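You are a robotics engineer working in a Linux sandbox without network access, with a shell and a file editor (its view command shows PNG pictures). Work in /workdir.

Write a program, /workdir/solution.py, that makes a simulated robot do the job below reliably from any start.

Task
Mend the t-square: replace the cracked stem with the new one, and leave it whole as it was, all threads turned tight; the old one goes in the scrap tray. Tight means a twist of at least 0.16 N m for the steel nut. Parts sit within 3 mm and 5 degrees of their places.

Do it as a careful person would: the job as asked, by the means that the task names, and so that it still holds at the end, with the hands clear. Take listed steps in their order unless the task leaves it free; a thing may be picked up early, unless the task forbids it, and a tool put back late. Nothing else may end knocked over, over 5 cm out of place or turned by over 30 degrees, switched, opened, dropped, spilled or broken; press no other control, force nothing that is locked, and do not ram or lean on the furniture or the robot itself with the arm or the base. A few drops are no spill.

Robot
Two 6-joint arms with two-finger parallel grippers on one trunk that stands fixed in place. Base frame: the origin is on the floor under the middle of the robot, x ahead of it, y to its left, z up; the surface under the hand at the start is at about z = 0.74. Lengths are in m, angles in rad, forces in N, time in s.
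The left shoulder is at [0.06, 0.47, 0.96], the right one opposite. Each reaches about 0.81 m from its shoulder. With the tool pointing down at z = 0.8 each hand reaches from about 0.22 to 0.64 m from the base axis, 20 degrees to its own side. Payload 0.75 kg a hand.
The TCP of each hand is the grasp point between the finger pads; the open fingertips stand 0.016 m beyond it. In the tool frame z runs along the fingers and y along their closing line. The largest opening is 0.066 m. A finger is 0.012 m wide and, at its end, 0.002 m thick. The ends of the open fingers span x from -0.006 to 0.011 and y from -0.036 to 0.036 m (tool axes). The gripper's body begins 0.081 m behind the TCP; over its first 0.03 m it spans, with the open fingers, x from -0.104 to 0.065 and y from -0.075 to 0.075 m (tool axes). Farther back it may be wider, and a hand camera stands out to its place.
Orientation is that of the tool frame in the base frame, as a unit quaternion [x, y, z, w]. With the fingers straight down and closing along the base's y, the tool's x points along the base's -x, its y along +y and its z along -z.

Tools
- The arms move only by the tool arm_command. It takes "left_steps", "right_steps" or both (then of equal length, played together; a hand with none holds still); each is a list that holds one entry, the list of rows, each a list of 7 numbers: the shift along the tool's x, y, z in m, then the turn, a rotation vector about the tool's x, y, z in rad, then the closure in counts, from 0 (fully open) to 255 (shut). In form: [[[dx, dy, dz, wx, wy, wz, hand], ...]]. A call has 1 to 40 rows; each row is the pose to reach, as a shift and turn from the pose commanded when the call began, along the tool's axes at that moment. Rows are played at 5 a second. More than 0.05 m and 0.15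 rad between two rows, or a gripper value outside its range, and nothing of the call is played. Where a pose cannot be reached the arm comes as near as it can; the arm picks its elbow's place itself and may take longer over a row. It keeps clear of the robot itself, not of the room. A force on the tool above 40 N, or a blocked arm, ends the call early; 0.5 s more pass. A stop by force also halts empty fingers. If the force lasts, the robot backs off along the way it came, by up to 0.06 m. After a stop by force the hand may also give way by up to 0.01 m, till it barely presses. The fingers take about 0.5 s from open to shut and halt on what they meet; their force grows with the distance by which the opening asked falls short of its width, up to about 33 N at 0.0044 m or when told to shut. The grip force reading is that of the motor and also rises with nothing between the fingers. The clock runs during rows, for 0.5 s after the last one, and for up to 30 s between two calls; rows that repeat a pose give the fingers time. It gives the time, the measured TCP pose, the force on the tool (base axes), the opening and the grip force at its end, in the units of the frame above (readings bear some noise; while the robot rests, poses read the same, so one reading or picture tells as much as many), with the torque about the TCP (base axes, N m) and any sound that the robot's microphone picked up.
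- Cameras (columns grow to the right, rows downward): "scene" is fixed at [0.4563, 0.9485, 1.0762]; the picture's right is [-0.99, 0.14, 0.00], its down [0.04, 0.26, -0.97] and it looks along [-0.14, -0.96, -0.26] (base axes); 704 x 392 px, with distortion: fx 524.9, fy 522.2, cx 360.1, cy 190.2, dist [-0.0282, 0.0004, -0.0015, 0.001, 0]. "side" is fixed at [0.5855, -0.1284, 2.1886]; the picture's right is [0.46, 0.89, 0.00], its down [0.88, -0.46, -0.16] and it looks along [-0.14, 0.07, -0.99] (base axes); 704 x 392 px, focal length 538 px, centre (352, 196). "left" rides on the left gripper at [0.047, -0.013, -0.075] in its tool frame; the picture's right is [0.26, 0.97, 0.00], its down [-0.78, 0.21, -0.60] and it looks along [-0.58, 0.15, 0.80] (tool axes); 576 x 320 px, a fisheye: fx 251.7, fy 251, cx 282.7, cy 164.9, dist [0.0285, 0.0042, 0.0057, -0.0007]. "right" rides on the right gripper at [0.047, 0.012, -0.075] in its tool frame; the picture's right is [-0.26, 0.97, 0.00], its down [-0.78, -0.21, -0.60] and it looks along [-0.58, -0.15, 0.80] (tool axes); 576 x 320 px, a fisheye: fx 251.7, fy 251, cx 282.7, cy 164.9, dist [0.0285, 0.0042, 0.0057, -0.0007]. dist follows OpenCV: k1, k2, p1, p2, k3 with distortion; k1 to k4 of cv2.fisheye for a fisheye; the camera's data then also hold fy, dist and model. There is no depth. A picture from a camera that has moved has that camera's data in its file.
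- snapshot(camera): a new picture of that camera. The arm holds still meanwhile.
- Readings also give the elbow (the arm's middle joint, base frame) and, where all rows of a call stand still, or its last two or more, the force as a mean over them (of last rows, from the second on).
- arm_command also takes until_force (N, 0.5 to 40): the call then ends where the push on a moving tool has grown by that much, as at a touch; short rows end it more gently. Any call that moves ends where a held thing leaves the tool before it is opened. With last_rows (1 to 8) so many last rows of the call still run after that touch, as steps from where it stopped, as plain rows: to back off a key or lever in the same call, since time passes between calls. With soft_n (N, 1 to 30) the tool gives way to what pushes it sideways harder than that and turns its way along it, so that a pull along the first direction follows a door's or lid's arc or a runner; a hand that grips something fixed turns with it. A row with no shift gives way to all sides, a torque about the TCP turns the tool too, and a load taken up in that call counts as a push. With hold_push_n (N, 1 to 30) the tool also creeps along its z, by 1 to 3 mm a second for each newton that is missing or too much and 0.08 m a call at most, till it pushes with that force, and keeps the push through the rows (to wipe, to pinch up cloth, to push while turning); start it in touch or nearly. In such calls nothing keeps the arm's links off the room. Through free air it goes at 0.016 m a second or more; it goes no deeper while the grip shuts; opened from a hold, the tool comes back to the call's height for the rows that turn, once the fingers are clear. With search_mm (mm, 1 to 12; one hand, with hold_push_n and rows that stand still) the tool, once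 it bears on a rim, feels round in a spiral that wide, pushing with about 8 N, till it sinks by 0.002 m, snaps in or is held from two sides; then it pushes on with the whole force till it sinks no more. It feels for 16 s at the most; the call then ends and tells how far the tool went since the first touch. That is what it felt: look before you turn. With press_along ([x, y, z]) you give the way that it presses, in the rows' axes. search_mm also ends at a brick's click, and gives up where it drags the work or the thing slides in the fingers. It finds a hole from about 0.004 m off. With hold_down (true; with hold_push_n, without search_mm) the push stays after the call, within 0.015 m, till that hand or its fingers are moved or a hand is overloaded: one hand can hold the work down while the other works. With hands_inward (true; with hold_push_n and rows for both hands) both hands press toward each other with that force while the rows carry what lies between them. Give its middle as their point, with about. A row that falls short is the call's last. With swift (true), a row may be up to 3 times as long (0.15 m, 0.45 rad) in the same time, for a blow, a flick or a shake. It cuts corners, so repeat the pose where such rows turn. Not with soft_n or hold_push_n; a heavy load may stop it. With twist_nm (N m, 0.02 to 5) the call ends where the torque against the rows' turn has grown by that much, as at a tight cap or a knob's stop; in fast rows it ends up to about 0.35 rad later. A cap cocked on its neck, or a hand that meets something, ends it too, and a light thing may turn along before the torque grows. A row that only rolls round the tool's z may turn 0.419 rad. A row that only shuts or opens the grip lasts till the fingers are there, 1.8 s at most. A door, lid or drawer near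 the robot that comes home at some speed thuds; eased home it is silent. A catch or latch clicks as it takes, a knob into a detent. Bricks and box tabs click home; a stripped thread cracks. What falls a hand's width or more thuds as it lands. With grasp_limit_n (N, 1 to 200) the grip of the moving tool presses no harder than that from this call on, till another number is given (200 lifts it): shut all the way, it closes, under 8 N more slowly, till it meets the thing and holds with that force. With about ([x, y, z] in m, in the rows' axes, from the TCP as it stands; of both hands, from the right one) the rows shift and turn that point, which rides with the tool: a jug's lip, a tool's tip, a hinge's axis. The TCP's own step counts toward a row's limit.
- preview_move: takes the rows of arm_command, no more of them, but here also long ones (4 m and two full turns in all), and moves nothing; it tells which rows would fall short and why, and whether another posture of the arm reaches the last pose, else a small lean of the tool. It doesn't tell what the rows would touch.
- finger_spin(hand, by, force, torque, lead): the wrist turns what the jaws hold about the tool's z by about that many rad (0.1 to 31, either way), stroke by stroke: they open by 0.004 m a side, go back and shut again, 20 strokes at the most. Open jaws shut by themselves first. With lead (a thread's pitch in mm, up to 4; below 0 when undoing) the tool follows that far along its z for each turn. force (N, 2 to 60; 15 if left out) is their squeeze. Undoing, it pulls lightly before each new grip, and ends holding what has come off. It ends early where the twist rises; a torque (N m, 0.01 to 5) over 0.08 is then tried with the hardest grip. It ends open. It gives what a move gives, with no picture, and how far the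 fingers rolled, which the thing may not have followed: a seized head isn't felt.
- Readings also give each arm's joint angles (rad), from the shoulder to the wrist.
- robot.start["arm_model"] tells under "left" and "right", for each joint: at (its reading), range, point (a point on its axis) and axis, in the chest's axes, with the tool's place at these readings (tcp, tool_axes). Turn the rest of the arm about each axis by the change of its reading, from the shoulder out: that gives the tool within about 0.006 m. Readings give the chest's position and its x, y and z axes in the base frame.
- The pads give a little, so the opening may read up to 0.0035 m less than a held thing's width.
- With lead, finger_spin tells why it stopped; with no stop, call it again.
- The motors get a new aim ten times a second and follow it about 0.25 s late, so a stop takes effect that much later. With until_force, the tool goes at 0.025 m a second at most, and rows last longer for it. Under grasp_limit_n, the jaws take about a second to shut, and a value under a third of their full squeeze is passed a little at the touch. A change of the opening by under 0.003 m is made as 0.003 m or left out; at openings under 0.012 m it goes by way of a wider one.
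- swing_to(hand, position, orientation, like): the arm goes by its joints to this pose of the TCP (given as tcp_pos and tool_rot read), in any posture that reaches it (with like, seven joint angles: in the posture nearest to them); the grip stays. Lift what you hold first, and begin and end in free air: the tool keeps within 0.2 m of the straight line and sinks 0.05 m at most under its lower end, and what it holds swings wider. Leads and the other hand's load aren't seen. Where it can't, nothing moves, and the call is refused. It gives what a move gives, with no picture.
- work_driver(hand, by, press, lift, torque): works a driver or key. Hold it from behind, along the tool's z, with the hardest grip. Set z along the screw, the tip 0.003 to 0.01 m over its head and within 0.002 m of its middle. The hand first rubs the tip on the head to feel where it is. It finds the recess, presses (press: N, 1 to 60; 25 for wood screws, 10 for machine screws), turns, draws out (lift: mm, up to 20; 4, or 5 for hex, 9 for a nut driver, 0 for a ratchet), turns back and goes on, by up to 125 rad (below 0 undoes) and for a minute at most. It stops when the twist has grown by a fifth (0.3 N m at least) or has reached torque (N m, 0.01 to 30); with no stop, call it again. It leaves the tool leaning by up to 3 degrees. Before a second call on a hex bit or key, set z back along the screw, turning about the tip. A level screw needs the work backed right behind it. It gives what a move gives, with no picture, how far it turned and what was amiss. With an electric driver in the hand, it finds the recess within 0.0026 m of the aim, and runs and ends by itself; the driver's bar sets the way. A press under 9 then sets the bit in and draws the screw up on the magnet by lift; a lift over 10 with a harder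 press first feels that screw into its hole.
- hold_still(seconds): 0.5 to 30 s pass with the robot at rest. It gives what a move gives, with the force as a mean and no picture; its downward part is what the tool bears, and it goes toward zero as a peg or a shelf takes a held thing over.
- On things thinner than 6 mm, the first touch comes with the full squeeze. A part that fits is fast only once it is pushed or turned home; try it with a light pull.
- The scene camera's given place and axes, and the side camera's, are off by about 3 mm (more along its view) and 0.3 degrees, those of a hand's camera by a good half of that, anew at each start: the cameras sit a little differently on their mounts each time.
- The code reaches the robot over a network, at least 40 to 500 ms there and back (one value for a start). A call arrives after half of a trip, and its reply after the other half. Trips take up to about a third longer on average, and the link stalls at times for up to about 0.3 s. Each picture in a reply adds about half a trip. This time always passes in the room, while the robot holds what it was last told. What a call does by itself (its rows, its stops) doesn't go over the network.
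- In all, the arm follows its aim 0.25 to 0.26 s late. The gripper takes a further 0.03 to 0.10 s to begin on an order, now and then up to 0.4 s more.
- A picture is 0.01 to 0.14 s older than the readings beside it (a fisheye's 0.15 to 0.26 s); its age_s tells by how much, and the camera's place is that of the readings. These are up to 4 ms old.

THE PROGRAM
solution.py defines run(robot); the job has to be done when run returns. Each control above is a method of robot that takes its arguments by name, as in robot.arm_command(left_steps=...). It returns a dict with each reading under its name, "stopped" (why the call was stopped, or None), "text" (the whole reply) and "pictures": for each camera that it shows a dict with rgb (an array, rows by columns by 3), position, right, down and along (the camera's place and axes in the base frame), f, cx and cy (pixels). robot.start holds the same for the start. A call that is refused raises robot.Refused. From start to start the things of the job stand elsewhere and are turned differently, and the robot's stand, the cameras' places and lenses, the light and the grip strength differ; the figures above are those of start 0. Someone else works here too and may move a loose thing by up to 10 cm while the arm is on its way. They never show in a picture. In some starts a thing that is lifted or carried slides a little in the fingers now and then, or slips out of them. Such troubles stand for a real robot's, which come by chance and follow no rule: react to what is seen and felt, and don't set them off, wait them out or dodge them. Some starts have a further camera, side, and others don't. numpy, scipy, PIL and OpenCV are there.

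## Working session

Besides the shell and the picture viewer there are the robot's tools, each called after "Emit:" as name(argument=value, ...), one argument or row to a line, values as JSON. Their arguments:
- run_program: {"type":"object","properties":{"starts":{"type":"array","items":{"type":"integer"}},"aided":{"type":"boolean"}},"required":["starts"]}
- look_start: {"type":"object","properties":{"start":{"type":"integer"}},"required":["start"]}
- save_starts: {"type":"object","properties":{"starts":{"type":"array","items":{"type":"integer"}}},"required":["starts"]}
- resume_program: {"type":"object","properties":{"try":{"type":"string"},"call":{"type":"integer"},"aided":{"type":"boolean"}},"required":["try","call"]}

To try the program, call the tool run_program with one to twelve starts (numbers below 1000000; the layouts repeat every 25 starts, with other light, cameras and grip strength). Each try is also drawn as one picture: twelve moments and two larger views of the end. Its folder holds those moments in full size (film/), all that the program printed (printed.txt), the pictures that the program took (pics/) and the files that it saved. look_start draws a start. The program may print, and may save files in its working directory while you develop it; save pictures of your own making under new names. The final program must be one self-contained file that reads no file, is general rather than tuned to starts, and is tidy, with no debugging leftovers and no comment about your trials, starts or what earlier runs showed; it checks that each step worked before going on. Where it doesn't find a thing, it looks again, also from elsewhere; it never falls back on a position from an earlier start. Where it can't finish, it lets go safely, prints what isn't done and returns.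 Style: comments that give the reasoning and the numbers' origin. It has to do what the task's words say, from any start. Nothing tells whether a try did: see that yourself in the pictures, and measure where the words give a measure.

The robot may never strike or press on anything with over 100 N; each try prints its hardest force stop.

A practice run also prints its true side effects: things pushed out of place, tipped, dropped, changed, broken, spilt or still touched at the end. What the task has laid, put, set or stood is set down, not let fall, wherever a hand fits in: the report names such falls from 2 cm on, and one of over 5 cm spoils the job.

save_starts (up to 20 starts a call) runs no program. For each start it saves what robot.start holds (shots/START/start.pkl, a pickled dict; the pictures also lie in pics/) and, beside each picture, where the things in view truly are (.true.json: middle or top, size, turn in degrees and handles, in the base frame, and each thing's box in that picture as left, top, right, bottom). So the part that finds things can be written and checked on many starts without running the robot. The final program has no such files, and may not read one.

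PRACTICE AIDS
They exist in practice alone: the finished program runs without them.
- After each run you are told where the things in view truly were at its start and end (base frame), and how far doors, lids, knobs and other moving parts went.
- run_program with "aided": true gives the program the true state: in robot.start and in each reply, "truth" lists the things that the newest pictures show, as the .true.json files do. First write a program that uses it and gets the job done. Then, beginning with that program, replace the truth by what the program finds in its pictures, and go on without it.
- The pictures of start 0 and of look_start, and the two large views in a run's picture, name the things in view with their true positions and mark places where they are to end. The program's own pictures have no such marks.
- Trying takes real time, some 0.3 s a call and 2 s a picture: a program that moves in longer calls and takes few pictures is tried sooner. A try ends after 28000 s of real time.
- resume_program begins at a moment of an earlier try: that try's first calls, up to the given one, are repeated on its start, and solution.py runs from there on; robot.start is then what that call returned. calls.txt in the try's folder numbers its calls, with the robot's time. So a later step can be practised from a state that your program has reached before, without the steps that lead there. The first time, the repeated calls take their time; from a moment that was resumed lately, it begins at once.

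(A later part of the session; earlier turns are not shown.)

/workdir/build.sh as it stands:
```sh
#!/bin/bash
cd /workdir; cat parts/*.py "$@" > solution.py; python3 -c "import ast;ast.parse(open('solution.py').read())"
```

```bash
cd /workdir && cat parts/60_eyes* parts/50_world*
```

```text
# ---------------------------------------------------------------- the parts, and looking at them

class Part:
    """A part of the t-square. `place` is its pose on its holder: a Thing, an Arm or the mat (None)."""

    def __init__(self, name, shape, width, holder, place, home=None):
        self.name, self.shape, self.width = name, shape, width
        self.holder, self.place = holder, place
        self.home = place if home is None else home  # its pose on the jig in the whole t-square
        self.sure = True  # its place is so well known that it helps to find its holder
        self.on_studs = home is None
        self.lost = False
        self.flat = True  # it is known to lie level
        self.missed = 0  # how often it could not be found, or not be got at
        self.undone = 0.0  # of a nut: how far it has been turned up its thread

    @property
    def known(self):
        return not self.lost and (not isinstance(self.holder, Thing) or self.holder.known)


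# How a fallen part may lie, level and tilted, in steps that a fit's leeway spans.
ATTITUDES = {
    STEM: ([np.eye(3)], []),
    STRIP: ([np.eye(3)], turn(np.array([(0, 90, 0), (0, 60, 0), (0, 30, 0), (0, -60, 0), (0, -30, 0),
                                        (20, 0, 0), (-20, 0, 0)]) * DEG)),
    NUT: (turn([(0, 0, 0), (np.pi, 0, 0)]),
          [turn(turn(UP * a) @ (tilt * DEG, 0, 0)) for tilt, count in ((25, 6), (52, 9), (90, 15), (128, 9), (155, 6))
           for a in np.arange(count) * 2 * np.pi / count]),
}


def leeway(shift, angle, point=(0, 0, 0)):
    """Covariance of a pose in its own axes, from mm and degrees about one of its points."""
    A = carry_over(pose(point))
    return A @ spread(np.array(shift) * MM, np.array(angle) * DEG) @ A.T


class Bench:
    """What is known of the work, and the hand cameras that keep it up to date."""

    # Shares of the expected edges that show. A third or so lines up with something by chance,
    # and the wider the search, the more; shade and glare hide up to half of them.
    GONE, FOUND, SURE = 0.33, 0.5, 0.62

    CELL = 3 * MM  # of the chart, which covers all that the left hand reaches
    CHART = np.stack(np.meshgrid(np.arange(0.2, 0.7, CELL), np.arange(-0.2, 0.65, CELL), [MAT], indexing="ij"), -1)[:, :, 0]

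    def __init__(self, robot):
        self.robot = robot
        self.bare = np.zeros(self.CHART.shape[:2], bool)
        self.left, self.right = Arm(robot, "left"), Arm(robot, "right")
        self.map = Map([self.left, self.right])
        self.jig = self.map.add("setting jig", JIG)
        self.tray = self.map.add("scrap tray", TRAY)
        self.board = self.map.add("spare stem board", BOARD)
        self.things = [self.jig, self.tray, self.board]
        self.old = Part("cracked stem", STEM, STEM_WIDTH, self.jig, pose(UP * STEM_SEAT))
        self.new = Part("new stem", STEM, STEM_WIDTH, self.board, pose(UP * BOARD_SEAT), self.old.home)
        self.strip = Part("clamp strip", STRIP, STRIP_WIDTH, self.jig, pose(UP * STRIP_SEAT))
        self.nuts = [Part(name, NUT, NUT_WIDTH, self.jig, pose((0, y, NUT_SEAT)))
                     for name, y in (("first nut", -STUD_Y), ("second nut", STUD_Y))]
        self.parts = [self.old, self.new, self.strip] + self.nuts

    def where(self, item):
        if item is None:
            return pose()
        if isinstance(item, Arm):
            return item.tool
        if isinstance(item, Part):
            return self.where(item.holder) @ item.place
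        return self.map.pose(item)

    def hand_to(self, part, holder):
        """The part stays where it is, but moves with another holder from now on."""
        part.place = inverse(self.where(holder)) @ self.where(part)
        part.holder, part.sure, part.on_studs = holder, False, False

    def lose(self, part):
        self.hand_to(part, None)
        part.lost, part.flat = True, False
        return Setback(f"the {part.name} is not where it was")

    def regain(self, part):
        """Notes that a part has been found again; it may turn out to be on its studs still."""
        part.lost = False
        seen = inverse(self.where(self.jig)) @ self.where(part)
        askew = tilt_of(seen) > 20 * DEG or abs(yaw_of(seen)) > 4 * DEG and part not in self.nuts
        if np.linalg.norm((seen - part.home)[:2, 3]) < 4 * MM and seen[2, 3] < STUD_TOP and not askew:
            part.holder, part.on_studs, part.flat = self.jig, True, True
            part.place = pose(np.r_[part.home[:2, 3], max(seen[2, 3], part.home[2, 3])])

    def held_by(self, arm):
        return [part for part in self.parts if part.holder is arm]

    def height_at(self, points, without=()):
        """How high over the mat things stand at these places, and whether tray or board is there."""
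        eye = np.r_[points[:, :2].mean(0), MAT + 100]
        rays = unit(np.c_[points[:, :2], np.full(len(points), MAT)] - eye)
        height, taken = np.zeros(len(points)), np.zeros(len(points), bool)
        for item in self.things + self.parts:
            if item.known and item not in [*without, *self.held_by(self.left), *self.held_by(self.right)]:
                depth = item.shape.hit(pose(-eye) @ self.where(item), rays)[0]
                height = np.maximum(height, 100 + depth * rays[:, 2])
                taken |= np.isfinite(depth) & (item in (self.tray, self.board))
        return height, taken

    # ---- pictures

    def snap(self, arm):
        view = View(self.robot.snapshot(camera=arm.side)["pictures"][arm.side])
        self.map.drift(arm)
        if arm.mount is None:
            # The camera sits some mm off its given place; the fingers' outline shows how.
            arm.mount = inverse(view.pose) @ arm.read
            found = fit(lambda T: finger_edges(view, T, arm.opening), arm.mount, spread(2 * MM, 0.12 * DEG))
            note("mount", found.support, inverse(found.T)[:3, 3] * 1e3)  # DEV
            if found.support > self.FOUND:
                arm.mount = found.T
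        view.arm, view.hidden = arm, finger_mask(view, arm.mount, arm.opening)
        return view

    @staticmethod
    def camera(view):
        """From base axes to those of a picture's camera."""
        return view.arm.mount @ inverse(view.arm.tool)

    def scenery(self, view, without):
        """Shapes and poses, in camera axes, of all else that lies about."""
        return [(item.shape, self.camera(view) @ self.where(item))
                for item in self.things + self.parts if item not in without and item.known]

    def match(self, view, shape, T, covariance, without):
        """Fits a shape among the others; pose and covariance are in camera axes."""
        others = self.scenery(view, without)
        how = fit if shape in (NUT, STRIP) else fit_long
        return how(lambda T: visible_edges(view, shape, T, others, view.hidden), T, covariance)

    def loaded(self, thing):
        """A thing's shape together with the parts on it, and those parts."""
        riders = [part for part in self.parts if part.holder is thing and part.sure]
        return Group([(thing.shape, pose())] + [(part.shape, part.place) for part in riders]), riders

    def measure(self, view, thing):
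        shape, riders = self.loaded(thing)
        T, _, covariance = self.map.expect(view.arm, thing)
        return self.match(view, shape, T, covariance, [thing] + riders)

    def look(self, view, thing):
        """Corrects the map by a picture of a thing. False if it has gone; a poor view tells nothing."""
        found = near = self.measure(view, thing)
        if near.expected >= 50 and near.support <= self.FOUND:
            covariance = self.map.covariance.copy()
            self.map.loosen(thing, 8 * MM, 2 * DEG)
            self.map.doubt(view.arm, 2 * MM, 1 * DEG, view.arm.q)
            found = self.measure(view, thing)
            if found.support <= self.SURE:
                found, self.map.covariance = near, covariance
        b = inverse(self.where(thing)) @ view.arm.tool  # DEV
        if found.support > self.FOUND and found.count >= 25:
            self.map.correct(view.arm, thing, found)
        a = inverse(self.where(thing)) @ view.arm.tool  # DEV
        note("look", thing.name, "%.2f e%.2f %d/%d" % (found.support, found.endwise, found.count, found.expected), "WIDE" * (found is not near), gap(b, a)[:3] * 1e3, gap(b, a)[3:] / DEG, "off", view.arm.offset / DEG); keep(view, thing.name, found)  # DEV
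        return found.expected < 50 or found.support > self.GONE

    def see(self, view, part, covariance, widen=(3,)):
        """Corrects a part's place by a picture; `covariance` is its leeway in its own axes.

        True if the part shows, False if it is not there, None if the view is too dark to tell.
        """
        T = self.camera(view) @ self.where(part)
        covariance = carry_over(T) @ covariance @ carry_over(T).T
        found = self.match(view, part.shape, T, covariance, [part])
        for scale in widen:
            if found.support < 0.7:
                # A wider search has more chances to fit by luck, so it has to be clearly better.
                wider = self.match(view, part.shape, T, scale**2 * covariance, [part])
                if wider.share > max(found.share + 0.1, self.FOUND):
                    found = wider
        d = step_of(inverse(T) @ found.T); note("see", part.name, "%.2f %.2f %.2f e%.2f %d" % (found.support, found.share, found.missing, found.endwise, found.count), d[:3] * 1e3, d[3:] / DEG); keep(view, part.name, found)  # DEV
        if found.support > self.FOUND:
            part.place = part.place @ inverse(T) @ found.T
            return True
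        return False if found.missing > self.GONE else None

    def chart(self, view):
        """Notes where a picture shows the bare mat: there is table, and nothing stands on it."""
        pixels = view.project(apply(self.camera(view), self.CHART))
        clear = view.inside(pixels) & (view.sample(view.hidden, pixels) == 0)
        self.bare |= clear & (colours_at(view, pixels, clear)[..., 0] > 0.6)

    def candidates(self, view, shape, tops, count):
        """Likely poses of a shape's top at some heights over the mat, the likeliest first."""
        pixels = np.stack(np.meshgrid(np.arange(view.width), np.arange(view.height)), -1).reshape(-1, 2)
        view.blocked = view.hidden.copy()
        for part in self.held_by(view.arm):
            depth = part.shape.hit(view.arm.mount @ part.place, view.rays(pixels))[0]
            view.blocked += np.isfinite(depth).reshape(view.hidden.shape)
        found = [entry for top in tops for entry in likely_poses(view, self.camera(view), shape, MAT + top, count)]
        return [T for _, T in sorted(found, key=lambda entry: -entry[0])]

    def spot_thing(self, view, thing, final):
        """Searches a whole picture for a thing and puts it on the map, for good if `final`."""
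        best = (0, None, None)
        for T in self.candidates(view, self.loaded(thing)[0], [0.02], 4):
            self.map.sighted(view.arm, thing, T)
            found = self.measure(view, thing)
            note("spot", thing.name, T[:2, 3], "%.0f" % (yaw_of(T) / DEG), "%.2f %.2f %d %d" % (found.support, found.endwise, found.count, found.evidence))  # DEV
            if found.count >= 60 and found.support > self.FOUND and not (final and min(found.support, found.endwise + 0.15) < self.SURE):
                best = max(best, (found.evidence, found, T), key=lambda entry: entry[0])
        score, found, T = best
        if score:
            self.map.sighted(view.arm, thing, T)
            if final:
                self.map.correct(view.arm, thing, found)
            keep(view, thing.name, found)  # DEV
        return score > 0

    def fallen_places(self, view, part):
        """Level poses near which a picture suggests a lost part, the likeliest first."""
        shape, top = part.shape, part.shape.points[:, 2].max()
        twins = [apply(self.where(other), shape.middle) for other in self.parts if other.shape is shape and other.known]
        # It may lie on anything from the mat to the studs' tops.
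        for T in self.candidates(view, shape, top + np.linspace(2 * MM, STUD_TOP, 5), 10):
            T = raised(T, -top)
            gaps = self.gaps(part, T)
            if (gaps.min() < 8 * MM and gaps.max() > top - 8 * MM
                    and all(np.linalg.norm(twin - apply(T, shape.middle)) > 0.015 for twin in twins)):
                yield T

    def spot_part(self, view, part):
        """Searches a whole picture for a part that may lie anywhere, and any way up. Gives the fit's merit."""
        shape = part.shape
        if shape is not STEM:
            # The strip's round ends look just like a nut, so edges that are accounted for are left out.
            edges = visible_edges(view, Group(self.scenery(view, [part])), pose())
            for pixel, along in zip(edges.pixels, edges.along):
                cv2.polylines(view.hidden, [np.rint([pixel - 3 * along, pixel + 3 * along]).astype(np.int32)], False, 1, 2)
        level, tilted = ATTITUDES[shape]
        middle = lambda found: apply(inverse(self.camera(view)) @ found.T, shape.middle)
        attempts = lambda T, turns: [(T, self.fit_fallen(view, part, self.resting(view, part, T @ about(shape.middle, R)), 3, 9))
                                     for R in turns]
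        tried = [(T, self.fit_fallen(view, part, T @ about(shape.middle, R), 2, 2 if np.ptp(self.gaps(part, T)) < 0.016 else 7))
                 for T in islice(self.fallen_places(view, part), 14) for R in level]
        if not any(found.merit > 0.7 * found.count > 30 for _, found in tried):
            # Tilted, its outline still matches the level one in part, some mm off its true place.
            last = self.where(part)
            last = pose(apply(last, shape.middle), turn(UP * np.arctan2(-last[0, 1], last[1, 1]))) @ pose(-shape.middle)
            best_first = lambda: sorted(tried, key=lambda entry: -entry[1].evidence)
            mixed = [T for both in zip(tried, best_first()) for T, _ in both]
            for T in self.apart(view, shape, [last] + mixed, 6):
                tried += attempts(T, tilted[::2])
            for T in self.apart(view, shape, [shifted(T, middle(found) - apply(T, shape.middle)) for T, found in best_first()], 3):
                tried += attempts(T, [*level, *tilted])
        fits = [found for _, found in tried]
        best = max(fits, key=lambda found: found.merit)
        for f in sorted(fits, key=lambda f: -f.merit)[:1]: note("spot", part.name, f.text)  # DEV
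        self.fits = fits  # DEV
        if best.merit < 12:
            return 0
        keep(view, part.name, best)  # DEV
        T = inverse(self.camera(view)) @ best.T
        # The strip looks the same from both ends; it will have turned the lesser way.
        T = T @ flat_pose(0, 0, 0, np.pi * (part is self.strip and T[:3, 0] @ part.place[:3, 0] < 0))
        # Lying nearly level on something, it lies level.
        lean = np.cross(T[:3, 2], UP * np.sign(T[2, 2]))
        flat = T @ about(shape.middle, turn(lean @ T[:3, :3]))
        drop = np.percentile(self.gaps(part, flat), 6)
        part.flat = np.linalg.norm(lean) < 6 * DEG and abs(drop) < 4 * MM
        part.place = raised(flat, -drop) if part.flat else T
        return best.merit

    def apart(self, view, shape, poses, count):
        """The first few of some poses that lie on different lines of sight."""
        chosen = []
        for T in poses:
            sight = unit(apply(self.camera(view) @ T, shape.middle))
            if len(chosen) < count and all(np.linalg.norm(sight - other) > 0.05 for other, _ in chosen):
                chosen.append((sight, T))
        return [T for _, T in chosen]

    def resting(self, view, part, T):
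        """A pose moved along the camera's line of sight till the part just touches what is beneath it."""
        sight = unit(apply(T, part.shape.middle) - inverse(self.camera(view))[:3, 3])
        for _ in range(2):
            T = shifted(T, -sight / sight[2] * np.percentile(self.gaps(part, T), 3))
        return T

    def fit_fallen(self, view, part, T, shift, tilt):
        """Fits a part near a pose, with a leeway in mm and degrees, and weighs the fit's merit."""
        shape, guess = part.shape, self.camera(view) @ T
        loose = leeway(2 * shift, (tilt, tilt / 3, 3), shape.middle) if shape is STEM else leeway(shift, (tilt, tilt, 3), shape.middle)
        # The search has given the line of sight much better than the distance along it.
        A, sight = carry_over(guess), np.r_[unit(apply(guess, shape.middle)), 0, 0, 0] * 5 * MM
        found = self.match(view, shape, guess, A @ loose @ A.T + np.outer(sight, sight), [part])
        gaps = self.gaps(part, inverse(self.camera(view)) @ found.T)
        # It has to rest on something without being sunk in it, but for a stud through a hole.
        if (found.weakest > self.FOUND and gaps.min() < 7 * MM and np.percentile(gaps, 8) > -6 * MM
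                and not self.red(view, apply(found.T, shape.skin))):
            # A true outline shows to about 87 %, one matched by chance to 45 %, so a miss weighs twice
            # as much as a hit. The nut mirrors the room and has no excuse in the shade.
            found.merit = found.count * (3 - 2 / (found.share if shape is NUT else found.support))
        found.believed = found.merit > 12  # DEV
        T = found.at = inverse(self.camera(view)) @ found.T; found.text = "%s yaw %.0f tilt %.0f %.2f %.2f w%.2f n%d ev%.0f gap %.0f %.0f %s %s" % (np.round(apply(inverse(self.where(self.jig)) @ T, shape.middle) * 1e3), yaw_of(T) / DEG, tilt_of(T) / DEG, found.support, found.share, found.weakest, found.count, found.evidence, gaps.min() * 1e3, np.percentile(gaps, 8) * 1e3, "m%.0f" % found.merit, "BELIEVED" * int(found.believed))  # DEV
        return found

    @staticmethod
    def red(view, points):
        """Whether the picture is red at some points: the tray's walls have an outline like the strip's."""
        pixels = view.project(points)[None]
        return colours_at(view, pixels, view.inside(pixels))[0, :, 3].mean() > 0.5

    def gaps(self, part, T):
        """How far the points of a part at T would be over what lies beneath them."""
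        skin = apply(T, part.shape.skin)
        return skin[:, 2] - MAT - self.height_at(skin, [part])[0]


# ---------------------------------------------------------------- what is where

MAT = 0.74


class Thing:
    """Something that stands on the mat; its x, y and yaw are part of the map."""

    def __init__(self, name, shape, index):
        self.name, self.shape, self.span = name, shape, slice(index, index + 3)
        self.known, self.missed = False, 0


class Map:
    """A Kalman filter over both arms' joint offsets and the things' places.

    A picture shows only how a thing lies to the camera. But things lie level at known heights,
    which gives the hand's true lean and height, and the arm's travel between pictures sorts
    out the rest.
    """

    def __init__(self, arms):
        self.arms = arms
        self.spans = {arm: slice(6 * k, 6 * k + 6) for k, arm in enumerate(arms)}
        self.state = np.zeros(6 * len(arms))
        self.covariance = np.zeros((len(self.state),) * 2)
        self.last = {arm: arm.read for arm in arms}
        for arm in arms:
            self.doubt(arm, 5 * MM, 3.5 * DEG, MIDDLING)  # "some millimetres and mostly 2 to 6 degrees"

    def add(self, name, shape):
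        thing = Thing(name, shape, len(self.state))
        self.state = np.r_[self.state, 0, 0, 0]
        self.covariance = np.pad(self.covariance, (0, 3))
        return thing

    def pose(self, thing):
        x, y, yaw = self.state[thing.span]
        return flat_pose(x, y, MAT, yaw)

    def move(self, thing, T):
        self.state[thing.span] = T[0, 3], T[1, 3], yaw_of(T)

    def loosen(self, thing, shift, angle):
        self.covariance[thing.span, thing.span] += np.diag([shift, shift, angle]) ** 2

    def doubt(self, arm, shift, angle, q):
        """Lets the arm's offsets be off by as much more as moves its tool that far in posture q."""
        J = arm.true_pose(q)[1]
        back = np.linalg.solve(J.T @ J + 1e-3 * np.eye(6), J.T)
        self.covariance[self.spans[arm], self.spans[arm]] += back @ spread(shift, angle) @ back.T

    def drift(self, arm):
        """Sag and backlash change with posture: by about 2 % of the way, and with the wrist's turn."""
        moved = gap(self.last[arm], arm.read)
        way, turned = np.linalg.norm(moved[:3]), np.linalg.norm(moved[3:])
        self.last[arm] = arm.read
        self.doubt(arm, min(0.25 * MM + 0.02 * way + 0.6 * MM * turned, 4 * MM),
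                   min(0.1 * DEG + 3 * DEG * way + 0.2 * DEG * turned, 1.0 * DEG), arm.q)

    def expect(self, arm, thing):
        """The thing's pose in camera axes, how the state moves it, and its covariance."""
        (tool, J), T = arm.true_pose(arm.q), self.pose(thing)
        camera = arm.mount @ inverse(tool)
        H = np.zeros((6, len(self.state)))
        H[:, self.spans[arm]] = -carry_over(camera @ pose(tool[:3, 3])) @ J
        H[:, thing.span] = carry_over(camera @ pose(T[:3, 3]))[:, [0, 1, 5]]
        return camera @ T, H, H @ self.covariance @ H.T

    def sighted(self, arm, thing, T):
        """Sets a thing's place anew, known to 8 mm and 3 degrees along the camera's line of sight."""
        self.move(thing, T)
        self.covariance[thing.span, :] = self.covariance[:, thing.span] = 0
        self.loosen(thing, 0.3, 1.0)
        seen, H, _ = self.expect(arm, thing)
        own = inverse(seen @ pose(thing.shape.points.mean(0)))
        x, y, z = own[:3, 3]
        H = np.array([[1, 0, -x / z, 0, 0, 0], [0, 1, -y / z, 0, 0, 0], [0, 0, 0, 0, 0, 1]]) @ carry_over(own) @ H
        shared = H @ self.covariance
        self.covariance -= shared.T @ np.linalg.solve(shared @ H.T + np.diag([8 * MM, 8 * MM, 3 * DEG]) ** 2, shared)

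    def correct(self, arm, thing, found):
        expected, H, prior = self.expect(arm, thing)
        step = step_of(found.T @ inverse(expected))
        if step @ np.linalg.solve(prior, step) > 8**2:  # it has moved, or a picture has misled the map
            self.loosen(thing, 15 * MM, 2 * DEG)
            self.doubt(arm, 3 * MM, 1.5 * DEG, arm.q)
            _, H, prior = self.expect(arm, thing)
            note("SURPRISE", thing.name)  # DEV
        gain = self.covariance @ H.T @ np.linalg.inv(prior)
        self.state = self.state + gain @ step
        self.covariance = self.covariance - gain @ (prior - found.covariance) @ gain.T
        self.covariance = (self.covariance + self.covariance.T) / 2
        for each in self.arms:
            each.offset = self.state[self.spans[each]].copy()
```

```bash
cd /workdir && cat parts/40_arm*; ./build.sh harness.py drops.py; cat summ.py
```

```text
# ---------------------------------------------------------------- the arms

class Setback(Exception):
    """A step did not go as it should; the text says how. It is looked at anew and tried again."""


MOVING = [0, 1, 3, 4, 5, 6]  # the third of the seven joints read is fixed
BIG, WRIST = slice(0, 3), slice(3, 6)
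MIDDLING = np.array([0.0, 0.5, 1.4, 0.0, 1.25, 0.0])  # a posture at half reach, hand down
OPENING = 0.066
STROKE = 5.8  # the last joint has a range of 6.1 rad


def downward(yaw):
    """Fingers straight down, the side away from the camera (the tool's -x) facing `yaw`."""
    return turn(UP * yaw) @ np.diag([-1.0, 1.0, -1.0])


def heading(T):
    return np.arctan2(-T[1, 0], -T[0, 0])


def raised(T, height):
    return pose(UP * height) @ T


class Chain:
    """The arm's kinematics, from the axes that the robot gives at the start."""

    def __init__(self, model, chest):
        self.zero = np.array(model["at"])[MOVING]
        self.low, self.high = np.array(model["range"])[MOVING].T
        self.low[4] = 0.25  # a straight wrist would have to whirl round to follow a line
        self.points = np.array(model["point"])[MOVING] + chest
        self.axes = unit(np.array(model["axis"])[MOVING])
        self.tool = pose(np.array(model["tcp"]) + chest,
                         Rotation.from_matrix(np.array(model["tool_axes"]).T).as_matrix())
        self.shoulder = self.points[1]
        self.roll_sense = float(np.sign(self.axes[5] @ self.tool[:3, 2]))

    def forward(self, q, jacobian=False):
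        T, lines = np.eye(4), []
        for point, axis, R in zip(self.points, self.axes, turn(self.axes * (q - self.zero)[:, None])):
            lines.append((apply(T, point), T[:3, :3] @ axis))
            T = T @ about(point, R)
        T = T @ self.tool
        if not jacobian:
            return T
        points, axes = np.array(lines).transpose(1, 0, 2)
        return T, np.c_[np.cross(axes, T[:3, 3] - points), axes].T

    def solve(self, target, q):
        """Joint angles for a pose, near q; None if the arm does not get there."""
        q = np.array(q, float)
        for _ in range(40):
            T, J = self.forward(q, True)
            miss = gap(T, target)
            if np.abs(miss).max() < 1e-6:
                return q
            step = np.linalg.solve(J.T @ J + 1e-7 * np.eye(6), J.T @ miss)
            q += step * min(1, 0.4 / np.abs(step).max())
            q[2] = max(q[2], self.low[2] + 0.02)  # the elbow stays up
        return None

    def allows(self, q, margin=0.04):
        return q is not None and (q > self.low + margin).all() and (q < self.high - margin).all()


def gap(a, b):
    """Shift and turn, in base axes, from pose a to pose b."""
    return np.r_[b[:3, 3] - a[:3, 3], turn_of(b[:3, :3] @ a[:3, :3].T)]


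def shifted(T, step):
    step = np.r_[step, np.zeros(6)][:6]
    return pose(T[:3, 3] + step[:3], turn(step[3:]) @ T[:3, :3])


class Arm:
    """One arm, commanded in true poses of its TCP.

    Three things stand between a command and the fingertips. The joints hang below their command
    by a `sag`. Friction lets the big ones trail it by a further `play`, against the way they go;
    the light wrist joints only scatter by about 3 mrad. Both are learnt from every free move and
    added to the commands. And each joint reads off by an `offset` of up to some degrees, which is
    kept up to date from the hand camera's pictures.
    """

    SCATTER = 3e-3

    def __init__(self, robot, side):
        self.robot, self.side = robot, side
        self.chain = Chain(robot.start["arm_model"][side], np.array(robot.start["chest position"]))
        self.offset = np.zeros(6)
        # For each joint a small Kalman filter over sag and play, begun with typical values in mrad.
        self.lag = np.c_[np.zeros(6), [2.5, 11, 6, 0, 0, 0]] * 1e-3
        self.lag_covariance = np.array([np.diag([10, play]) ** 2 for play in (1.5, 4, 3, 0, 0, 0)]) * 1e-6
        self.closure = 0.0
        self.take(robot.start)
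        self.command = self.q.copy()
        self.mount = None  # the tool's pose in its camera's axes

    @property
    def sag(self):
        return self.lag[:, 0]

    def take(self, reply):
        """Notes a reply's readings. The TCP reads finer than the joints, so it refines them."""
        self.reply, side = reply, self.side
        q = np.array(reply[side + "_joint angles"])[MOVING]
        T, J = self.chain.forward(q, True)
        self.read = pose(reply[side + "_tcp_pos"], T[:3, :3])
        J = J[:3]
        self.q = q + J.T @ np.linalg.solve(J @ J.T + 0.02 * np.eye(3), self.read[:3, 3] - T[:3, 3])
        self.rest = self.read[:3, 3] - self.chain.forward(self.q)[:3, 3]
        self.opening = reply[side + "_gripper_width"]

    def bearing(self, T):
        out = T[:2, 3] - self.chain.shoulder[:2]
        return np.arctan2(out[1], out[0])

    def true_pose(self, q):
        """Where the TCP truly is at these readings, and the Jacobian there."""
        T, J = self.chain.forward(q + self.offset, True)
        return shifted(T, self.rest), J

    @property
    def tool(self):
        return self.true_pose(self.q)[0]

    @property
    def aim(self):
        """The joints' angles without the wrist's scatter."""
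        return np.r_[self.q[BIG], (self.command - self.sag)[WRIST]]

    def joints_at(self, T):
        """Joint angles for a true pose, the wrist within half a turn; None if out of reach."""
        chain, q = self.chain, MIDDLING.copy()
        q[0] = chain.zero[0] + wrap(self.bearing(T) - self.bearing(chain.tool)) * chain.axes[0, 2]
        q[5] = yaw_of(inverse(chain.forward(q)) @ T) * chain.roll_sense
        q = chain.solve(shifted(T, -self.rest), q)
        if q is not None:
            q -= self.offset
            q[5] = wrap(q[5])
        return q if chain.allows(q) else None

    def reaches(self, T, spare=0.0):
        """Whether the TCP gets to T, and by `spare` farther out."""
        out = turn(UP * self.bearing(T))[:, 0]
        return all(self.joints_at(shifted(T, out * way)) is not None for way in {spare, 0.0})

    def line(self, q, goal, speed):
        """Joint angles, one for each row, along a straight line from q to the joints `goal`."""
        a, b = self.chain.forward(q), self.chain.forward(goal)
        # The wrist cannot pass its stop, so the turn about the vertical follows the joints.
        axes = self.chain.axes
        spin = (goal[0] - q[0]) * np.sign(axes[0, 2]) + (goal[5] - q[5]) * np.sign(axes[5, 2])
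        spin += wrap(yaw_of(b @ inverse(a)) - spin)
        rest = turn_of(turn(-UP * spin) @ b[:3, :3] @ a[:3, :3].T)
        count = int(np.ceil(max(np.linalg.norm(b[:3, 3] - a[:3, 3]) / (0.2 * speed),
                                (abs(spin) + np.linalg.norm(rest)) / 0.11, 1)))
        path = [q]
        for share in np.arange(1, count + 1) / count:
            T = pose(a[:3, 3] + share * (b[:3, 3] - a[:3, 3]),
                     turn(UP * spin * share) @ turn(rest * share) @ a[:3, :3])
            path.append(self.chain.solve(T, path[-1]))
            if not self.chain.allows(path[-1], 0.0):
                return self.arc(q, goal, speed)
        return path[1:]

    def arc(self, q, goal, speed):
        """The joints' own way, for where the straight line would pass one of their stops."""
        travel = np.abs(goal - q)
        path = np.linspace(q, goal, 2 + int(max(0.7 * travel[BIG].sum() / (0.2 * speed), travel.sum() / 0.11)))
        heights = [self.chain.forward(joints)[2, 3] for joints in path]
        if min(heights) < min(heights[0], heights[-1]) - 0.01:
            raise Setback(f"the {self.side} arm cannot follow a way that it needs")
        return list(path[1:])

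    def play_rows(self, rows, **options):
        """False if a stop that was asked for ended the rows; any other stop is a setback."""
        self.take(self.robot.arm_command(**{self.side + "_steps": [rows]}, **options))
        self.closure, stopped = rows[-1][6], self.reply["stopped"]
        if not stopped and "out of reach" not in self.reply["text"]:
            return True
        # The robot has changed the command by itself; the sag has to be learnt anew.
        self.command = self.q + self.sag
        self.lag_covariance[:, 0, 0] += 0.01**2
        if not options:
            raise Setback(f"the {self.side} arm did not get there ({stopped or 'out of reach'})")
        return False

    def send(self, commands):
        """Plays joint commands as rows."""
        while commands:
            origin = inverse(self.chain.forward(self.command))
            steps = [step_of(origin @ self.chain.forward(c)) for c in commands[:40]]
            # Rows turn from the call's first pose, so a call ends before half a turn is reached.
            count = min([k for k, step in enumerate(steps) if np.linalg.norm(step[3:]) > 2.8] + [len(steps)])
            self.play_rows([[*map(float, step), self.closure] for step in steps[:count]])
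            self.command, commands = commands[count - 1].copy(), commands[count:]

    def follow(self, path, free=True):
        """Moves the joints along a path, each pushed through its play; `free` if nothing is touched."""
        commands, start, last, way = [self.command], self.aim, self.aim, np.zeros(6)
        for q in path:
            moving = np.abs(q - last) > 4e-4
            way, last = np.where(moving, np.sign(q - last), way), np.where(moving, q, last)
            # The whole play would overshoot half of the time; a little less only falls short.
            commands.append(np.where(moving, q + self.sag + 0.9 * way * self.lag[:, 1], commands[-1]))
        self.send(commands[1:] + commands[-1:])
        travel = np.abs(last - start)
        for joint, (lag, P) in enumerate(zip(self.lag, self.lag_covariance)):
            big = joint < 3
            # Both change with the posture: by about 1.5 and 0.2 % of the joints' travel.
            change = np.array([0.015, 0.002]) * travel[BIG].max() if big else np.array([0.004 * travel.max(), 0])
            P += np.diag(change**2 + [1e-3**2, 0])
            if free and (way[joint] or not big):
                H = np.array([1, way[joint]])
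                gain = P @ H / (H @ P @ H + self.SCATTER**2)
                lag += gain * (self.command[joint] - self.q[joint] - H @ lag)
                lag[1] = np.clip(lag[1], 0, 0.025)
                P -= np.outer(gain, H @ P)

    def go(self, *poses, speed=0.15, free=True):
        """Straight lines through true poses."""
        path, q = [], self.aim
        for T in poses:
            goal = self.joints_at(T)
            if goal is None:
                raise Setback(f"the {self.side} arm cannot reach {np.round(T[:3, 3], 3)}")
            path += self.line(q, goal, speed)
            q = goal
        self.follow(path, free)

    def rise(self, height, speed):
        """Straight up from where the hand is; this works with the wrist wound to its end, too."""
        T, J = self.chain.forward(self.aim, True)
        goal = self.chain.solve(raised(T, height), self.aim)
        if not self.chain.allows(goal, 0.0):  # then the shoulder alone has to do
            goal = self.aim + np.eye(6)[1] * height / J[2, 1]
        self.follow(self.line(self.aim, goal, speed))

    def miss(self, T, point):
        """How far the aim is from putting a point of the tool where T has it, and the Jacobian."""
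        aimed, J = self.true_pose(self.aim)
        J[:3] += np.cross(J[3:].T, aimed[:3, :3] @ point).T
        return gap(aimed @ pose(point), T @ pose(point)), J

    def settle(self, T, height=1.5 * MM, lean=0.8 * DEG, point=(0, 0, 0)):
        """Brings a point of the tool where T has it: to within `height`, and exactly across."""
        for tries in range(8):
            miss, J = self.miss(T, point)
            ease = 1 + tries / 7
            # The big joints stick and jump by millimetres, so as few of them are moved as will do.
            for joints, axes in (([3, 4, 5], [0, 1, 5]), ([1, 3, 4, 5], [0, 1, 2, 5]), (range(6), range(6))):
                step = np.zeros(6)
                step[joints] = np.linalg.solve(J[np.ix_(axes, joints)], miss[axes])
                rest = miss - J @ step
                if abs(rest[2]) < ease * height and np.linalg.norm(rest[3:5]) < ease * lean:
                    break
            if not step[BIG].any() and np.abs(step).max() < ease * 2e-3:
                return
            count = int(np.abs(step).max() / 0.03) + 1
            self.follow([self.aim + step * (k + 1) / count for k in range(count)])

    def feel_down(self, T, point, depth, stir=0.0):
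        """Lowers a point of the tool through where T has it, and `depth` farther.

        Only the shoulder lowers, so the point runs on a known arc however that joint sticks,
        and the wrist is set for the arc to pass through the place. With `stir`, the wrist then
        circles that wide around it.
        """
        miss, J = self.miss(T, point)
        joints, axes = [1, 3, 4, 5], [0, 1, 2, 5]
        solve = np.zeros((6, 4))
        solve[joints] = np.linalg.inv(J[np.ix_(axes, joints)])
        start, contact = self.aim, self.aim + solve @ miss[axes]
        last = max(contact[1] - depth / J[2, 1], start[1] + 1e-3)
        path = []
        for k, shoulder in enumerate(np.linspace(start[1], last, 24 if stir else 8)):
            radius, phase = stir * min(1, (k + 1) / 14), k * np.pi / 3.5
            path.append(contact + solve @ [radius * np.cos(phase), radius * np.sin(phase), 0,
                                           radius / 0.1 * np.sin(0.4 * phase)])
            path[-1][1] = shoulder
        path.append(np.r_[contact[0], last, contact[2:]])
        self.follow(path, free=False)

    def roll(self, angle, rate=0.4, **options):
        """Turns the last joint alone: by `angle` about the tool's z, `rate` rad a row."""
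        count = max(1, int(np.ceil(abs(angle) / rate)))
        rows = [[0, 0, 0, 0, 0, float(angle * k / count), self.closure] for k in range(1, count + 1)]
        if not self.play_rows(rows, **options):
            return False
        self.command[5] += angle * self.chain.roll_sense
        self.lag_covariance[WRIST, 0, 0] += (0.004 * wrap(angle)) ** 2
        return True

    def wind(self, to):
        """Rolls the tool to an angle, counted about its z from the middle of the wrist's range."""
        if abs(to - self.rolled) > 0.05:
            self.roll(to - self.rolled)

    @property
    def upright(self):
        return self.tool[2, 2] < -np.cos(4 * DEG)

    @property
    def rolled(self):
        return self.q[5] * self.chain.roll_sense

    def jaws(self, opening, press=0.0):
        """Opens or shuts the fingers to a width, the arm standing still.

        The big joints are first commanded to where they are, or the hand would press on what it
        takes, spring back from what it lets go, and creep while the wrist turns. Afterwards the
        command sinks by `press`; the soft joints make about 1 N of each mm.
        """
        easy = np.r_[(self.q + self.sag)[BIG], self.command[WRIST]]
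        last = easy - np.linalg.solve(self.chain.forward(easy, True)[1], np.r_[UP * press, 0, 0, 0])
        origin = inverse(self.chain.forward(self.command))
        closure = float(np.clip(255 * (1 - opening / OPENING), 0, 255))
        self.play_rows([[*map(float, step_of(origin @ self.chain.forward(q))), hand]
                        for q, hand in ((easy, self.closure), (easy, closure), (last, closure))])
        self.command = last
import json,glob,pickle
for s in range(40):
    th={}
    for f in glob.glob(f'shots/{s}/pics/*.true.json'):
        for t in json.load(open(f))['things']:
            if 'centre' in t: th[(t['name'],tuple(t['centre']))]=t
    d=pickle.load(open(f'shots/{s}/start.pkl','rb'))
    print('==',s,list(d['pictures']), 'scene',d['pictures']['scene']['position'],'L',d['left_tcp_pos'],'R',d['right_tcp_pos'], d['chest position'])
    if s<26:
      for k in sorted(th):
        t=th[k]; print('   ',t['name'],t['centre'],t['size'],t['yaw'],t['foot_top_z'])
```

```bash
cd /workdir && ./build.sh harness.py && cp -r parts parts_v5 && grep -c "" solution.py
```

```text
2230
```

Emit:
run_program(
  starts=[113,114,115,117,118,119],
)

```text
start 113: the program ran to its end; ended at 474 s after 229 calls; force stops 0; side effects: none; picture: runs/028_start113/film.png
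truly, at the start (base frame, m): setting jig middle [0.498, 0.002, 0.754], turned -82.0 degrees; walnut square head middle [0.479, 0.141, 0.772], turned -82.0 degrees; new stem middle [0.417, -0.282, 0.762], turned -179.0 degrees; clamp strip middle [0.479, 0.141, 0.777], turned -82.0 degrees; steel nut middle [0.447, 0.137, 0.787], turned -82.0 degrees; steel nut middle [0.511, 0.146, 0.787], turned -82.0 degrees; cracked stem middle [0.497, 0.008, 0.771], turned -82.0 degrees; scrap tray top [0.45, 0.324, 0.744], turned -11.0 degrees; scrap tray middle [0.45, 0.324, 0.755], turned -11.0 degrees; spare stem board middle [0.417, -0.282, 0.75], turned -179.0 degrees
truly, at the end (base frame, m): setting jig middle [0.498, 0.002, 0.754], turned -82.0 degrees; walnut square head middle [0.48, 0.141, 0.772], turned -82.0 degrees; new stem middle [0.417, -0.282, 0.762], turned -179.0 degrees; clamp strip middle [0.356, 0.118, 0.744], turned 8.0 degrees; steel nut middle [0.434, 0.062, 0.76], turned -113.0 degrees; steel nut middle [0.399, 0.197, 0.746], turned -106.0 degrees; cracked stem middle [0.455, 0.322, 0.746], turned -11.0 degrees; scrap tray top [0.45, 0.324, 0.744], turned -11.0 degrees; spare stem board middle [0.417, -0.282, 0.75], turned -179.0 degrees; scrap tray middle [0.45, 0.324, 0.755], turned -11.0 degrees
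setback: the right hand cannot get at the new stem
setback: the right hand cannot get at the new stem
setback: the right hand cannot get at the new stem
setback: the right hand cannot get at the new stem
setback: the new stem is nowhere to be seen, or cannot be got at
setback: the new stem is nowhere to be seen, or cannot be got at
setback: the new stem is nowhere to be seen, or cannot be got at
setback: the new stem is nowhere to be seen, or cannot be got at
not done: fit the new stem; fit the clamp strip; screw the first nut tight; screw the second nut tight

start 114: the program ran to its end; ended at 831 s after 473 calls; force stops 0; side effects: none; picture: runs/028_start114/film.png
truly, at the start (base frame, m): setting jig middle [0.623, 0.061, 0.754], turned -55.0 degrees; walnut square head middle [0.543, 0.175, 0.772], turned -55.0 degrees; new stem middle [0.528, -0.242, 0.762], turned -176.0 degrees; clamp strip middle [0.543, 0.175, 0.777], turned -55.0 degrees; steel nut middle [0.517, 0.157, 0.787], turned -55.0 degrees; steel nut middle [0.569, 0.194, 0.787], turned -55.0 degrees; cracked stem middle [0.62, 0.065, 0.771], turned -55.0 degrees; scrap tray top [0.566, 0.371, 0.744], turned 8.0 degrees; scrap tray middle [0.566, 0.371, 0.755], turned 8.0 degrees; spare stem board middle [0.528, -0.242, 0.75], turned -176.0 degrees
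truly, at the end (base frame, m): setting jig middle [0.624, 0.061, 0.754], turned -55.0 degrees; walnut square head middle [0.545, 0.176, 0.772], turned -56.0 degrees; new stem middle [0.621, 0.067, 0.771], turned -55.0 degrees; clamp strip middle [0.545, 0.177, 0.777], turned -55.0 degrees; steel nut middle [0.518, 0.158, 0.787], turned -86.0 degrees; steel nut middle [0.571, 0.194, 0.787], turned -81.0 degrees; cracked stem middle [0.57, 0.37, 0.746], turned 7.0 degrees; scrap tray top [0.566, 0.371, 0.744], turned 8.0 degrees; spare stem board middle [0.528, -0.242, 0.75], turned -176.0 degrees; scrap tray middle [0.566, 0.371, 0.755], turned 8.0 degrees
the t-square is mended

start 115: the program ran to its end; ended at 783 s after 510 calls; force stops 0; side effects: none; picture: runs/028_start115/film.png
truly, at the start (base frame, m): setting jig middle [0.426, 0.015, 0.754], turned -104.0 degrees; walnut square head middle [0.461, 0.15, 0.772], turned -104.0 degrees; new stem middle [0.467, -0.305, 0.762], turned 175.0 degrees; clamp strip middle [0.461, 0.15, 0.777], turned -104.0 degrees; steel nut middle [0.43, 0.158, 0.787], turned -104.0 degrees; steel nut middle [0.492, 0.142, 0.787], turned -104.0 degrees; cracked stem middle [0.428, 0.021, 0.771], turned -104.0 degrees; scrap tray top [0.448, 0.321, 0.744], turned 6.0 degrees; scrap tray middle [0.448, 0.321, 0.755], turned 6.0 degrees; spare stem board middle [0.467, -0.305, 0.75], turned 175.0 degrees
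truly, at the end (base frame, m): setting jig middle [0.427, 0.015, 0.754], turned -105.0 degrees; walnut square head middle [0.462, 0.15, 0.772], turned -105.0 degrees; new stem middle [0.428, 0.021, 0.771], turned -104.0 degrees; clamp strip middle [0.462, 0.15, 0.777], turned -105.0 degrees; steel nut middle [0.431, 0.158, 0.787], turned -121.0 degrees; steel nut middle [0.493, 0.142, 0.787], turned -120.0 degrees; cracked stem middle [0.456, 0.324, 0.746], turned 6.0 degrees; scrap tray top [0.447, 0.325, 0.744], turned 5.0 degrees; spare stem board middle [0.467, -0.305, 0.75], turned 175.0 degrees; scrap tray middle [0.447, 0.325, 0.755], turned 5.0 degrees
the t-square is mended

start 117: the program ran to its end; ended at 431 s after 217 calls; force stops 0; side effects: none; picture: runs/028_start117/film.png
truly, at the start (base frame, m): setting jig middle [0.504, 0.077, 0.754], turned -80.0 degrees; walnut square head middle [0.48, 0.215, 0.772], turned -80.0 degrees; new stem middle [0.484, -0.255, 0.762], turned -163.0 degrees; clamp strip middle [0.48, 0.215, 0.777], turned -80.0 degrees; steel nut middle [0.449, 0.209, 0.787], turned -80.0 degrees; steel nut middle [0.512, 0.22, 0.787], turned -80.0 degrees; cracked stem middle [0.503, 0.083, 0.771], turned -80.0 degrees; scrap tray top [0.451, 0.36, 0.744], turned 3.0 degrees; scrap tray middle [0.451, 0.36, 0.755], turned 3.0 degrees; spare stem board middle [0.484, -0.255, 0.75], turned -163.0 degrees
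truly, at the end (base frame, m): setting jig middle [0.505, 0.077, 0.754], turned -80.0 degrees; walnut square head middle [0.481, 0.215, 0.772], turned -80.0 degrees; new stem middle [0.484, -0.255, 0.762], turned -163.0 degrees; clamp strip middle [0.45, 0.063, 0.758], turned 11.0 degrees; steel nut middle [0.434, 0.143, 0.76], turned -108.0 degrees; steel nut middle [0.555, 0.161, 0.76], turned -105.0 degrees; cracked stem middle [0.454, 0.361, 0.746], turned 3.0 degrees; scrap tray top [0.451, 0.36, 0.744], turned 3.0 degrees; scrap tray middle [0.451, 0.36, 0.755], turned 3.0 degrees; spare stem board middle [0.484, -0.255, 0.75], turned -163.0 degrees
setback: the right hand cannot get at the new stem
setback: the right hand cannot get at the new stem
setback: the right hand cannot get at the new stem
setback: the right hand cannot get at the new stem
setback: the new stem is nowhere to be seen, or cannot be got at
setback: the new stem is nowhere to be seen, or cannot be got at
setback: the new stem is nowhere to be seen, or cannot be got at
setback: the new stem is nowhere to be seen, or cannot be got at
not done: fit the new stem; fit the clamp strip; screw the first nut tight; screw the second nut tight

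start 118: the program ran to its end; ended at 447 s after 218 calls; force stops 0; side effects: none; picture: runs/028_start118/film.png
truly, at the start (base frame, m): setting jig middle [0.455, -0.051, 0.754], turned -77.0 degrees; walnut square head middle [0.424, 0.086, 0.772], turned -77.0 degrees; new stem middle [0.527, -0.359, 0.762], turned -177.0 degrees; clamp strip middle [0.424, 0.086, 0.777], turned -77.0 degrees; steel nut middle [0.393, 0.079, 0.787], turned -77.0 degrees; steel nut middle [0.456, 0.093, 0.787], turned -77.0 degrees; cracked stem middle [0.454, -0.045, 0.771], turned -77.0 degrees; scrap tray top [0.509, 0.285, 0.744], turned -8.0 degrees; spare stem board middle [0.527, -0.359, 0.75], turned -177.0 degrees; scrap tray middle [0.509, 0.285, 0.755], turned -8.0 degrees
truly, at the end (base frame, m): setting jig middle [0.455, -0.051, 0.754], turned -77.0 degrees; walnut square head middle [0.425, 0.086, 0.772], turned -77.0 degrees; new stem middle [0.527, -0.359, 0.762], turned -177.0 degrees; clamp strip middle [0.36, 0.146, 0.744], turned -77.0 degrees; steel nut middle [0.384, 0.013, 0.76], turned -85.0 degrees; steel nut middle [0.44, 0.158, 0.746], turned -79.0 degrees; cracked stem middle [0.514, 0.283, 0.746], turned -8.0 degrees; scrap tray top [0.51, 0.285, 0.744], turned -8.0 degrees; scrap tray middle [0.51, 0.285, 0.755], turned -8.0 degrees; spare stem board middle [0.527, -0.359, 0.75], turned -177.0 degrees
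setback: the right hand cannot get at the new stem
setback: the right hand cannot get at the new stem
setback: the right hand cannot get at the new stem
setback: the right hand cannot get at the new stem
setback: the new stem is nowhere to be seen, or cannot be got at
setback: the new stem is nowhere to be seen, or cannot be got at
setback: the new stem is nowhere to be seen, or cannot be got at
setback: the new stem is nowhere to be seen, or cannot be got at
not done: fit the new stem; fit the clamp strip; screw the first nut tight; screw the second nut tight

start 119: the program ran to its end; ended at 859 s after 471 calls; force stops 0; side effects: none; picture: runs/028_start119/film.png
truly, at the start (base frame, m): setting jig middle [0.437, 0.035, 0.754], turned -93.0 degrees; walnut square head middle [0.445, 0.174, 0.772], turned -93.0 degrees; new stem middle [0.432, -0.262, 0.762], turned 166.0 degrees; clamp strip middle [0.445, 0.174, 0.777], turned -93.0 degrees; steel nut middle [0.413, 0.176, 0.787], turned -93.0 degrees; steel nut middle [0.477, 0.173, 0.787], turned -93.0 degrees; cracked stem middle [0.437, 0.041, 0.771], turned -93.0 degrees; scrap tray top [0.445, 0.312, 0.744], turned 0.0 degrees; scrap tray middle [0.445, 0.312, 0.755], turned 0.0 degrees; spare stem board middle [0.432, -0.262, 0.75], turned 166.0 degrees
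truly, at the end (base frame, m): setting jig middle [0.438, 0.034, 0.754], turned -93.0 degrees; walnut square head middle [0.446, 0.174, 0.772], turned -94.0 degrees; new stem middle [0.438, 0.04, 0.771], turned -94.0 degrees; clamp strip middle [0.447, 0.174, 0.777], turned -94.0 degrees; steel nut middle [0.414, 0.176, 0.787], turned 77.0 degrees; steel nut middle [0.478, 0.172, 0.787], turned -123.0 degrees; cracked stem middle [0.45, 0.312, 0.746], turned 0.0 degrees; scrap tray top [0.444, 0.313, 0.744], turned -1.0 degrees; spare stem board middle [0.432, -0.262, 0.75], turned 166.0 degrees; scrap tray middle [0.444, 0.313, 0.755], turned -1.0 degrees
the t-square is mended
```

```bash
cd /workdir; ls runs/028_start113 | head -30; cat dev.py | head -60; grep -n "SETBACK\|checkpoint" runs/028_start113/notes.txt
```

```text
calls.txt
cp_s0.pkl
cp_s1.pkl
cp_s2.pkl
cp_s3.pkl
cp_s4.pkl
film
film.png
keep.pkl
log.pkl
notes.txt
pics
printed.txt
solution.py
start.pkl
import glob,pickle,json,sys,time
def load_parts(upto='99'):
    g=globals()
    for f in sorted(glob.glob('/workdir/parts/*.py')):
        if f.split('/')[-1][:2]<=upto: exec(compile(open(f).read(),f,'exec'),g)
load_parts()
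np.set_printoptions(precision=2,suppress=True,linewidth=200)
def tool_of(r,side): return pose(r[side+'_tcp_pos'],Rotation.from_quat(r[side+'_tool_rot']).as_matrix())
def gam(rgb,g=0.6): return np.ascontiguousarray((255*(np.asarray(rgb)[...,::-1]/255.)**g).astype(np.uint8))
def tile(ims,cols):
    h=max(i.shape[0] for i in ims); w=max(i.shape[1] for i in ims)
    M=np.zeros(((len(ims)+cols-1)//cols*h,cols*w,3),np.uint8)
    for k,i in enumerate(ims): M[k//cols*h:k//cols*h+i.shape[0],k%cols*w:k%cols*w+i.shape[1]]=i
    return M
def start_truth(s):
    th={}
    for f in glob.glob(f'/workdir/shots/{s}/pics/*.true.json'):
        for t in json.load(open(f))['things']:
            if 'centre' in t: th[t['name']]=t
    return th
def rectify(V,T,z,x0,x1,y0,y1,s=5,g=0.5,grid=10):
    X,Y=np.meshgrid(np.arange(x0,x1,1/s),np.arange(y1,y0,-1/s))
    P=np.stack([X,Y,np.full_like(X,z)],-1)*MM
    im=gam(V.sample(V.rgb,V.project(apply(T,P))),g)
    for x in range(int(np.ceil(x0/grid))*grid,x1,grid):
        for y in range(int(np.ceil(y0/grid))*grid,y1,grid):
            cv2.circle(im,(int((x-x0)*s),int((y1-y)*s)),1,(255,255,0),-1)
        if x%20==0: cv2.putText(im,str(x),(int((x-x0)*s)-8,12),0,.4,(255,0,255))
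    for y in range(int(np.ceil(y0/grid))*grid,y1,grid):
        if y%20==0: cv2.putText(im,str(y),(0,int((y1-y)*s)+4),0,.4,(255,0,255))
    return im
def draw(V,fs,s=1.6):
    im=cv2.resize(gam(V.rgb),None,fx=s,fy=s,interpolation=cv2.INTER_CUBIC)
    for f in (fs if isinstance(fs,list) else [fs]):
      if f.count:
        for p,ok in zip(f.edges.pixels,f.found): cv2.circle(im,tuple(((p+.5)*s*16-8).astype(int)),14,(0,255,0) if ok else (0,0,255),-1,cv2.LINE_AA,4)
    return im
def keeps(d):
    out={}
    for n,name,rgb,att,mount,opening,T,*e in pickle.load(open(sorted(glob.glob(f'/workdir/runs/{d}*/keep.pkl'))[0],'rb')):
        if n not in out:
            V=View.__new__(View); V.__dict__.update(att); V.rgb=rgb.astype(np.float32); V.log=np.log(cv2.GaussianBlur(V.rgb,(0,0),0.6)+6); V.fits=[]; out[n]=V
        V=out[n]; V.mount,V.opening,V.T,V.name=mount,opening,T,name; V.fits.append((name,T,e[0] if e else None))
    return out
def label(im,t): cv2.putText(im,str(t),(3,14),0,.5,(0,255,255),1); return im
def shown(V,s=1.0,g=.7):
    im=cv2.resize(gam(V.rgb,g),None,fx=s,fy=s,interpolation=cv2.INTER_CUBIC)
    for k,(name,T,e) in enumerate(V.fits):
        if e is not None:
            for p,ok in zip(*e): cv2.circle(im,tuple(((p+.5)*s*16-8).astype(int)),12,[(0,255,0),(255,255,0),(255,128,0)][k%3] if ok else (0,0,255),-1,cv2.LINE_AA,4)
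    return im
def note(*a): pass
def keep(*a): pass
30:[21] checkpoint s0
67:[87] checkpoint s1
106:[156] checkpoint s2
121:[178] checkpoint s3
139:[201] checkpoint s4
140:[203] SETBACK the right hand cannot get at the new stem
147:[209] SETBACK the right hand cannot get at the new stem
154:[215] SETBACK the right hand cannot get at the new stem
161:[221] SETBACK the right hand cannot get at the new stem
162:[221] SETBACK the new stem is nowhere to be seen, or cannot be got at
163:[221] SETBACK the new stem is nowhere to be seen, or cannot be got at
164:[221] SETBACK the new stem is nowhere to be seen, or cannot be got at
165:[221] SETBACK the new stem is nowhere to be seen, or cannot be got at
```

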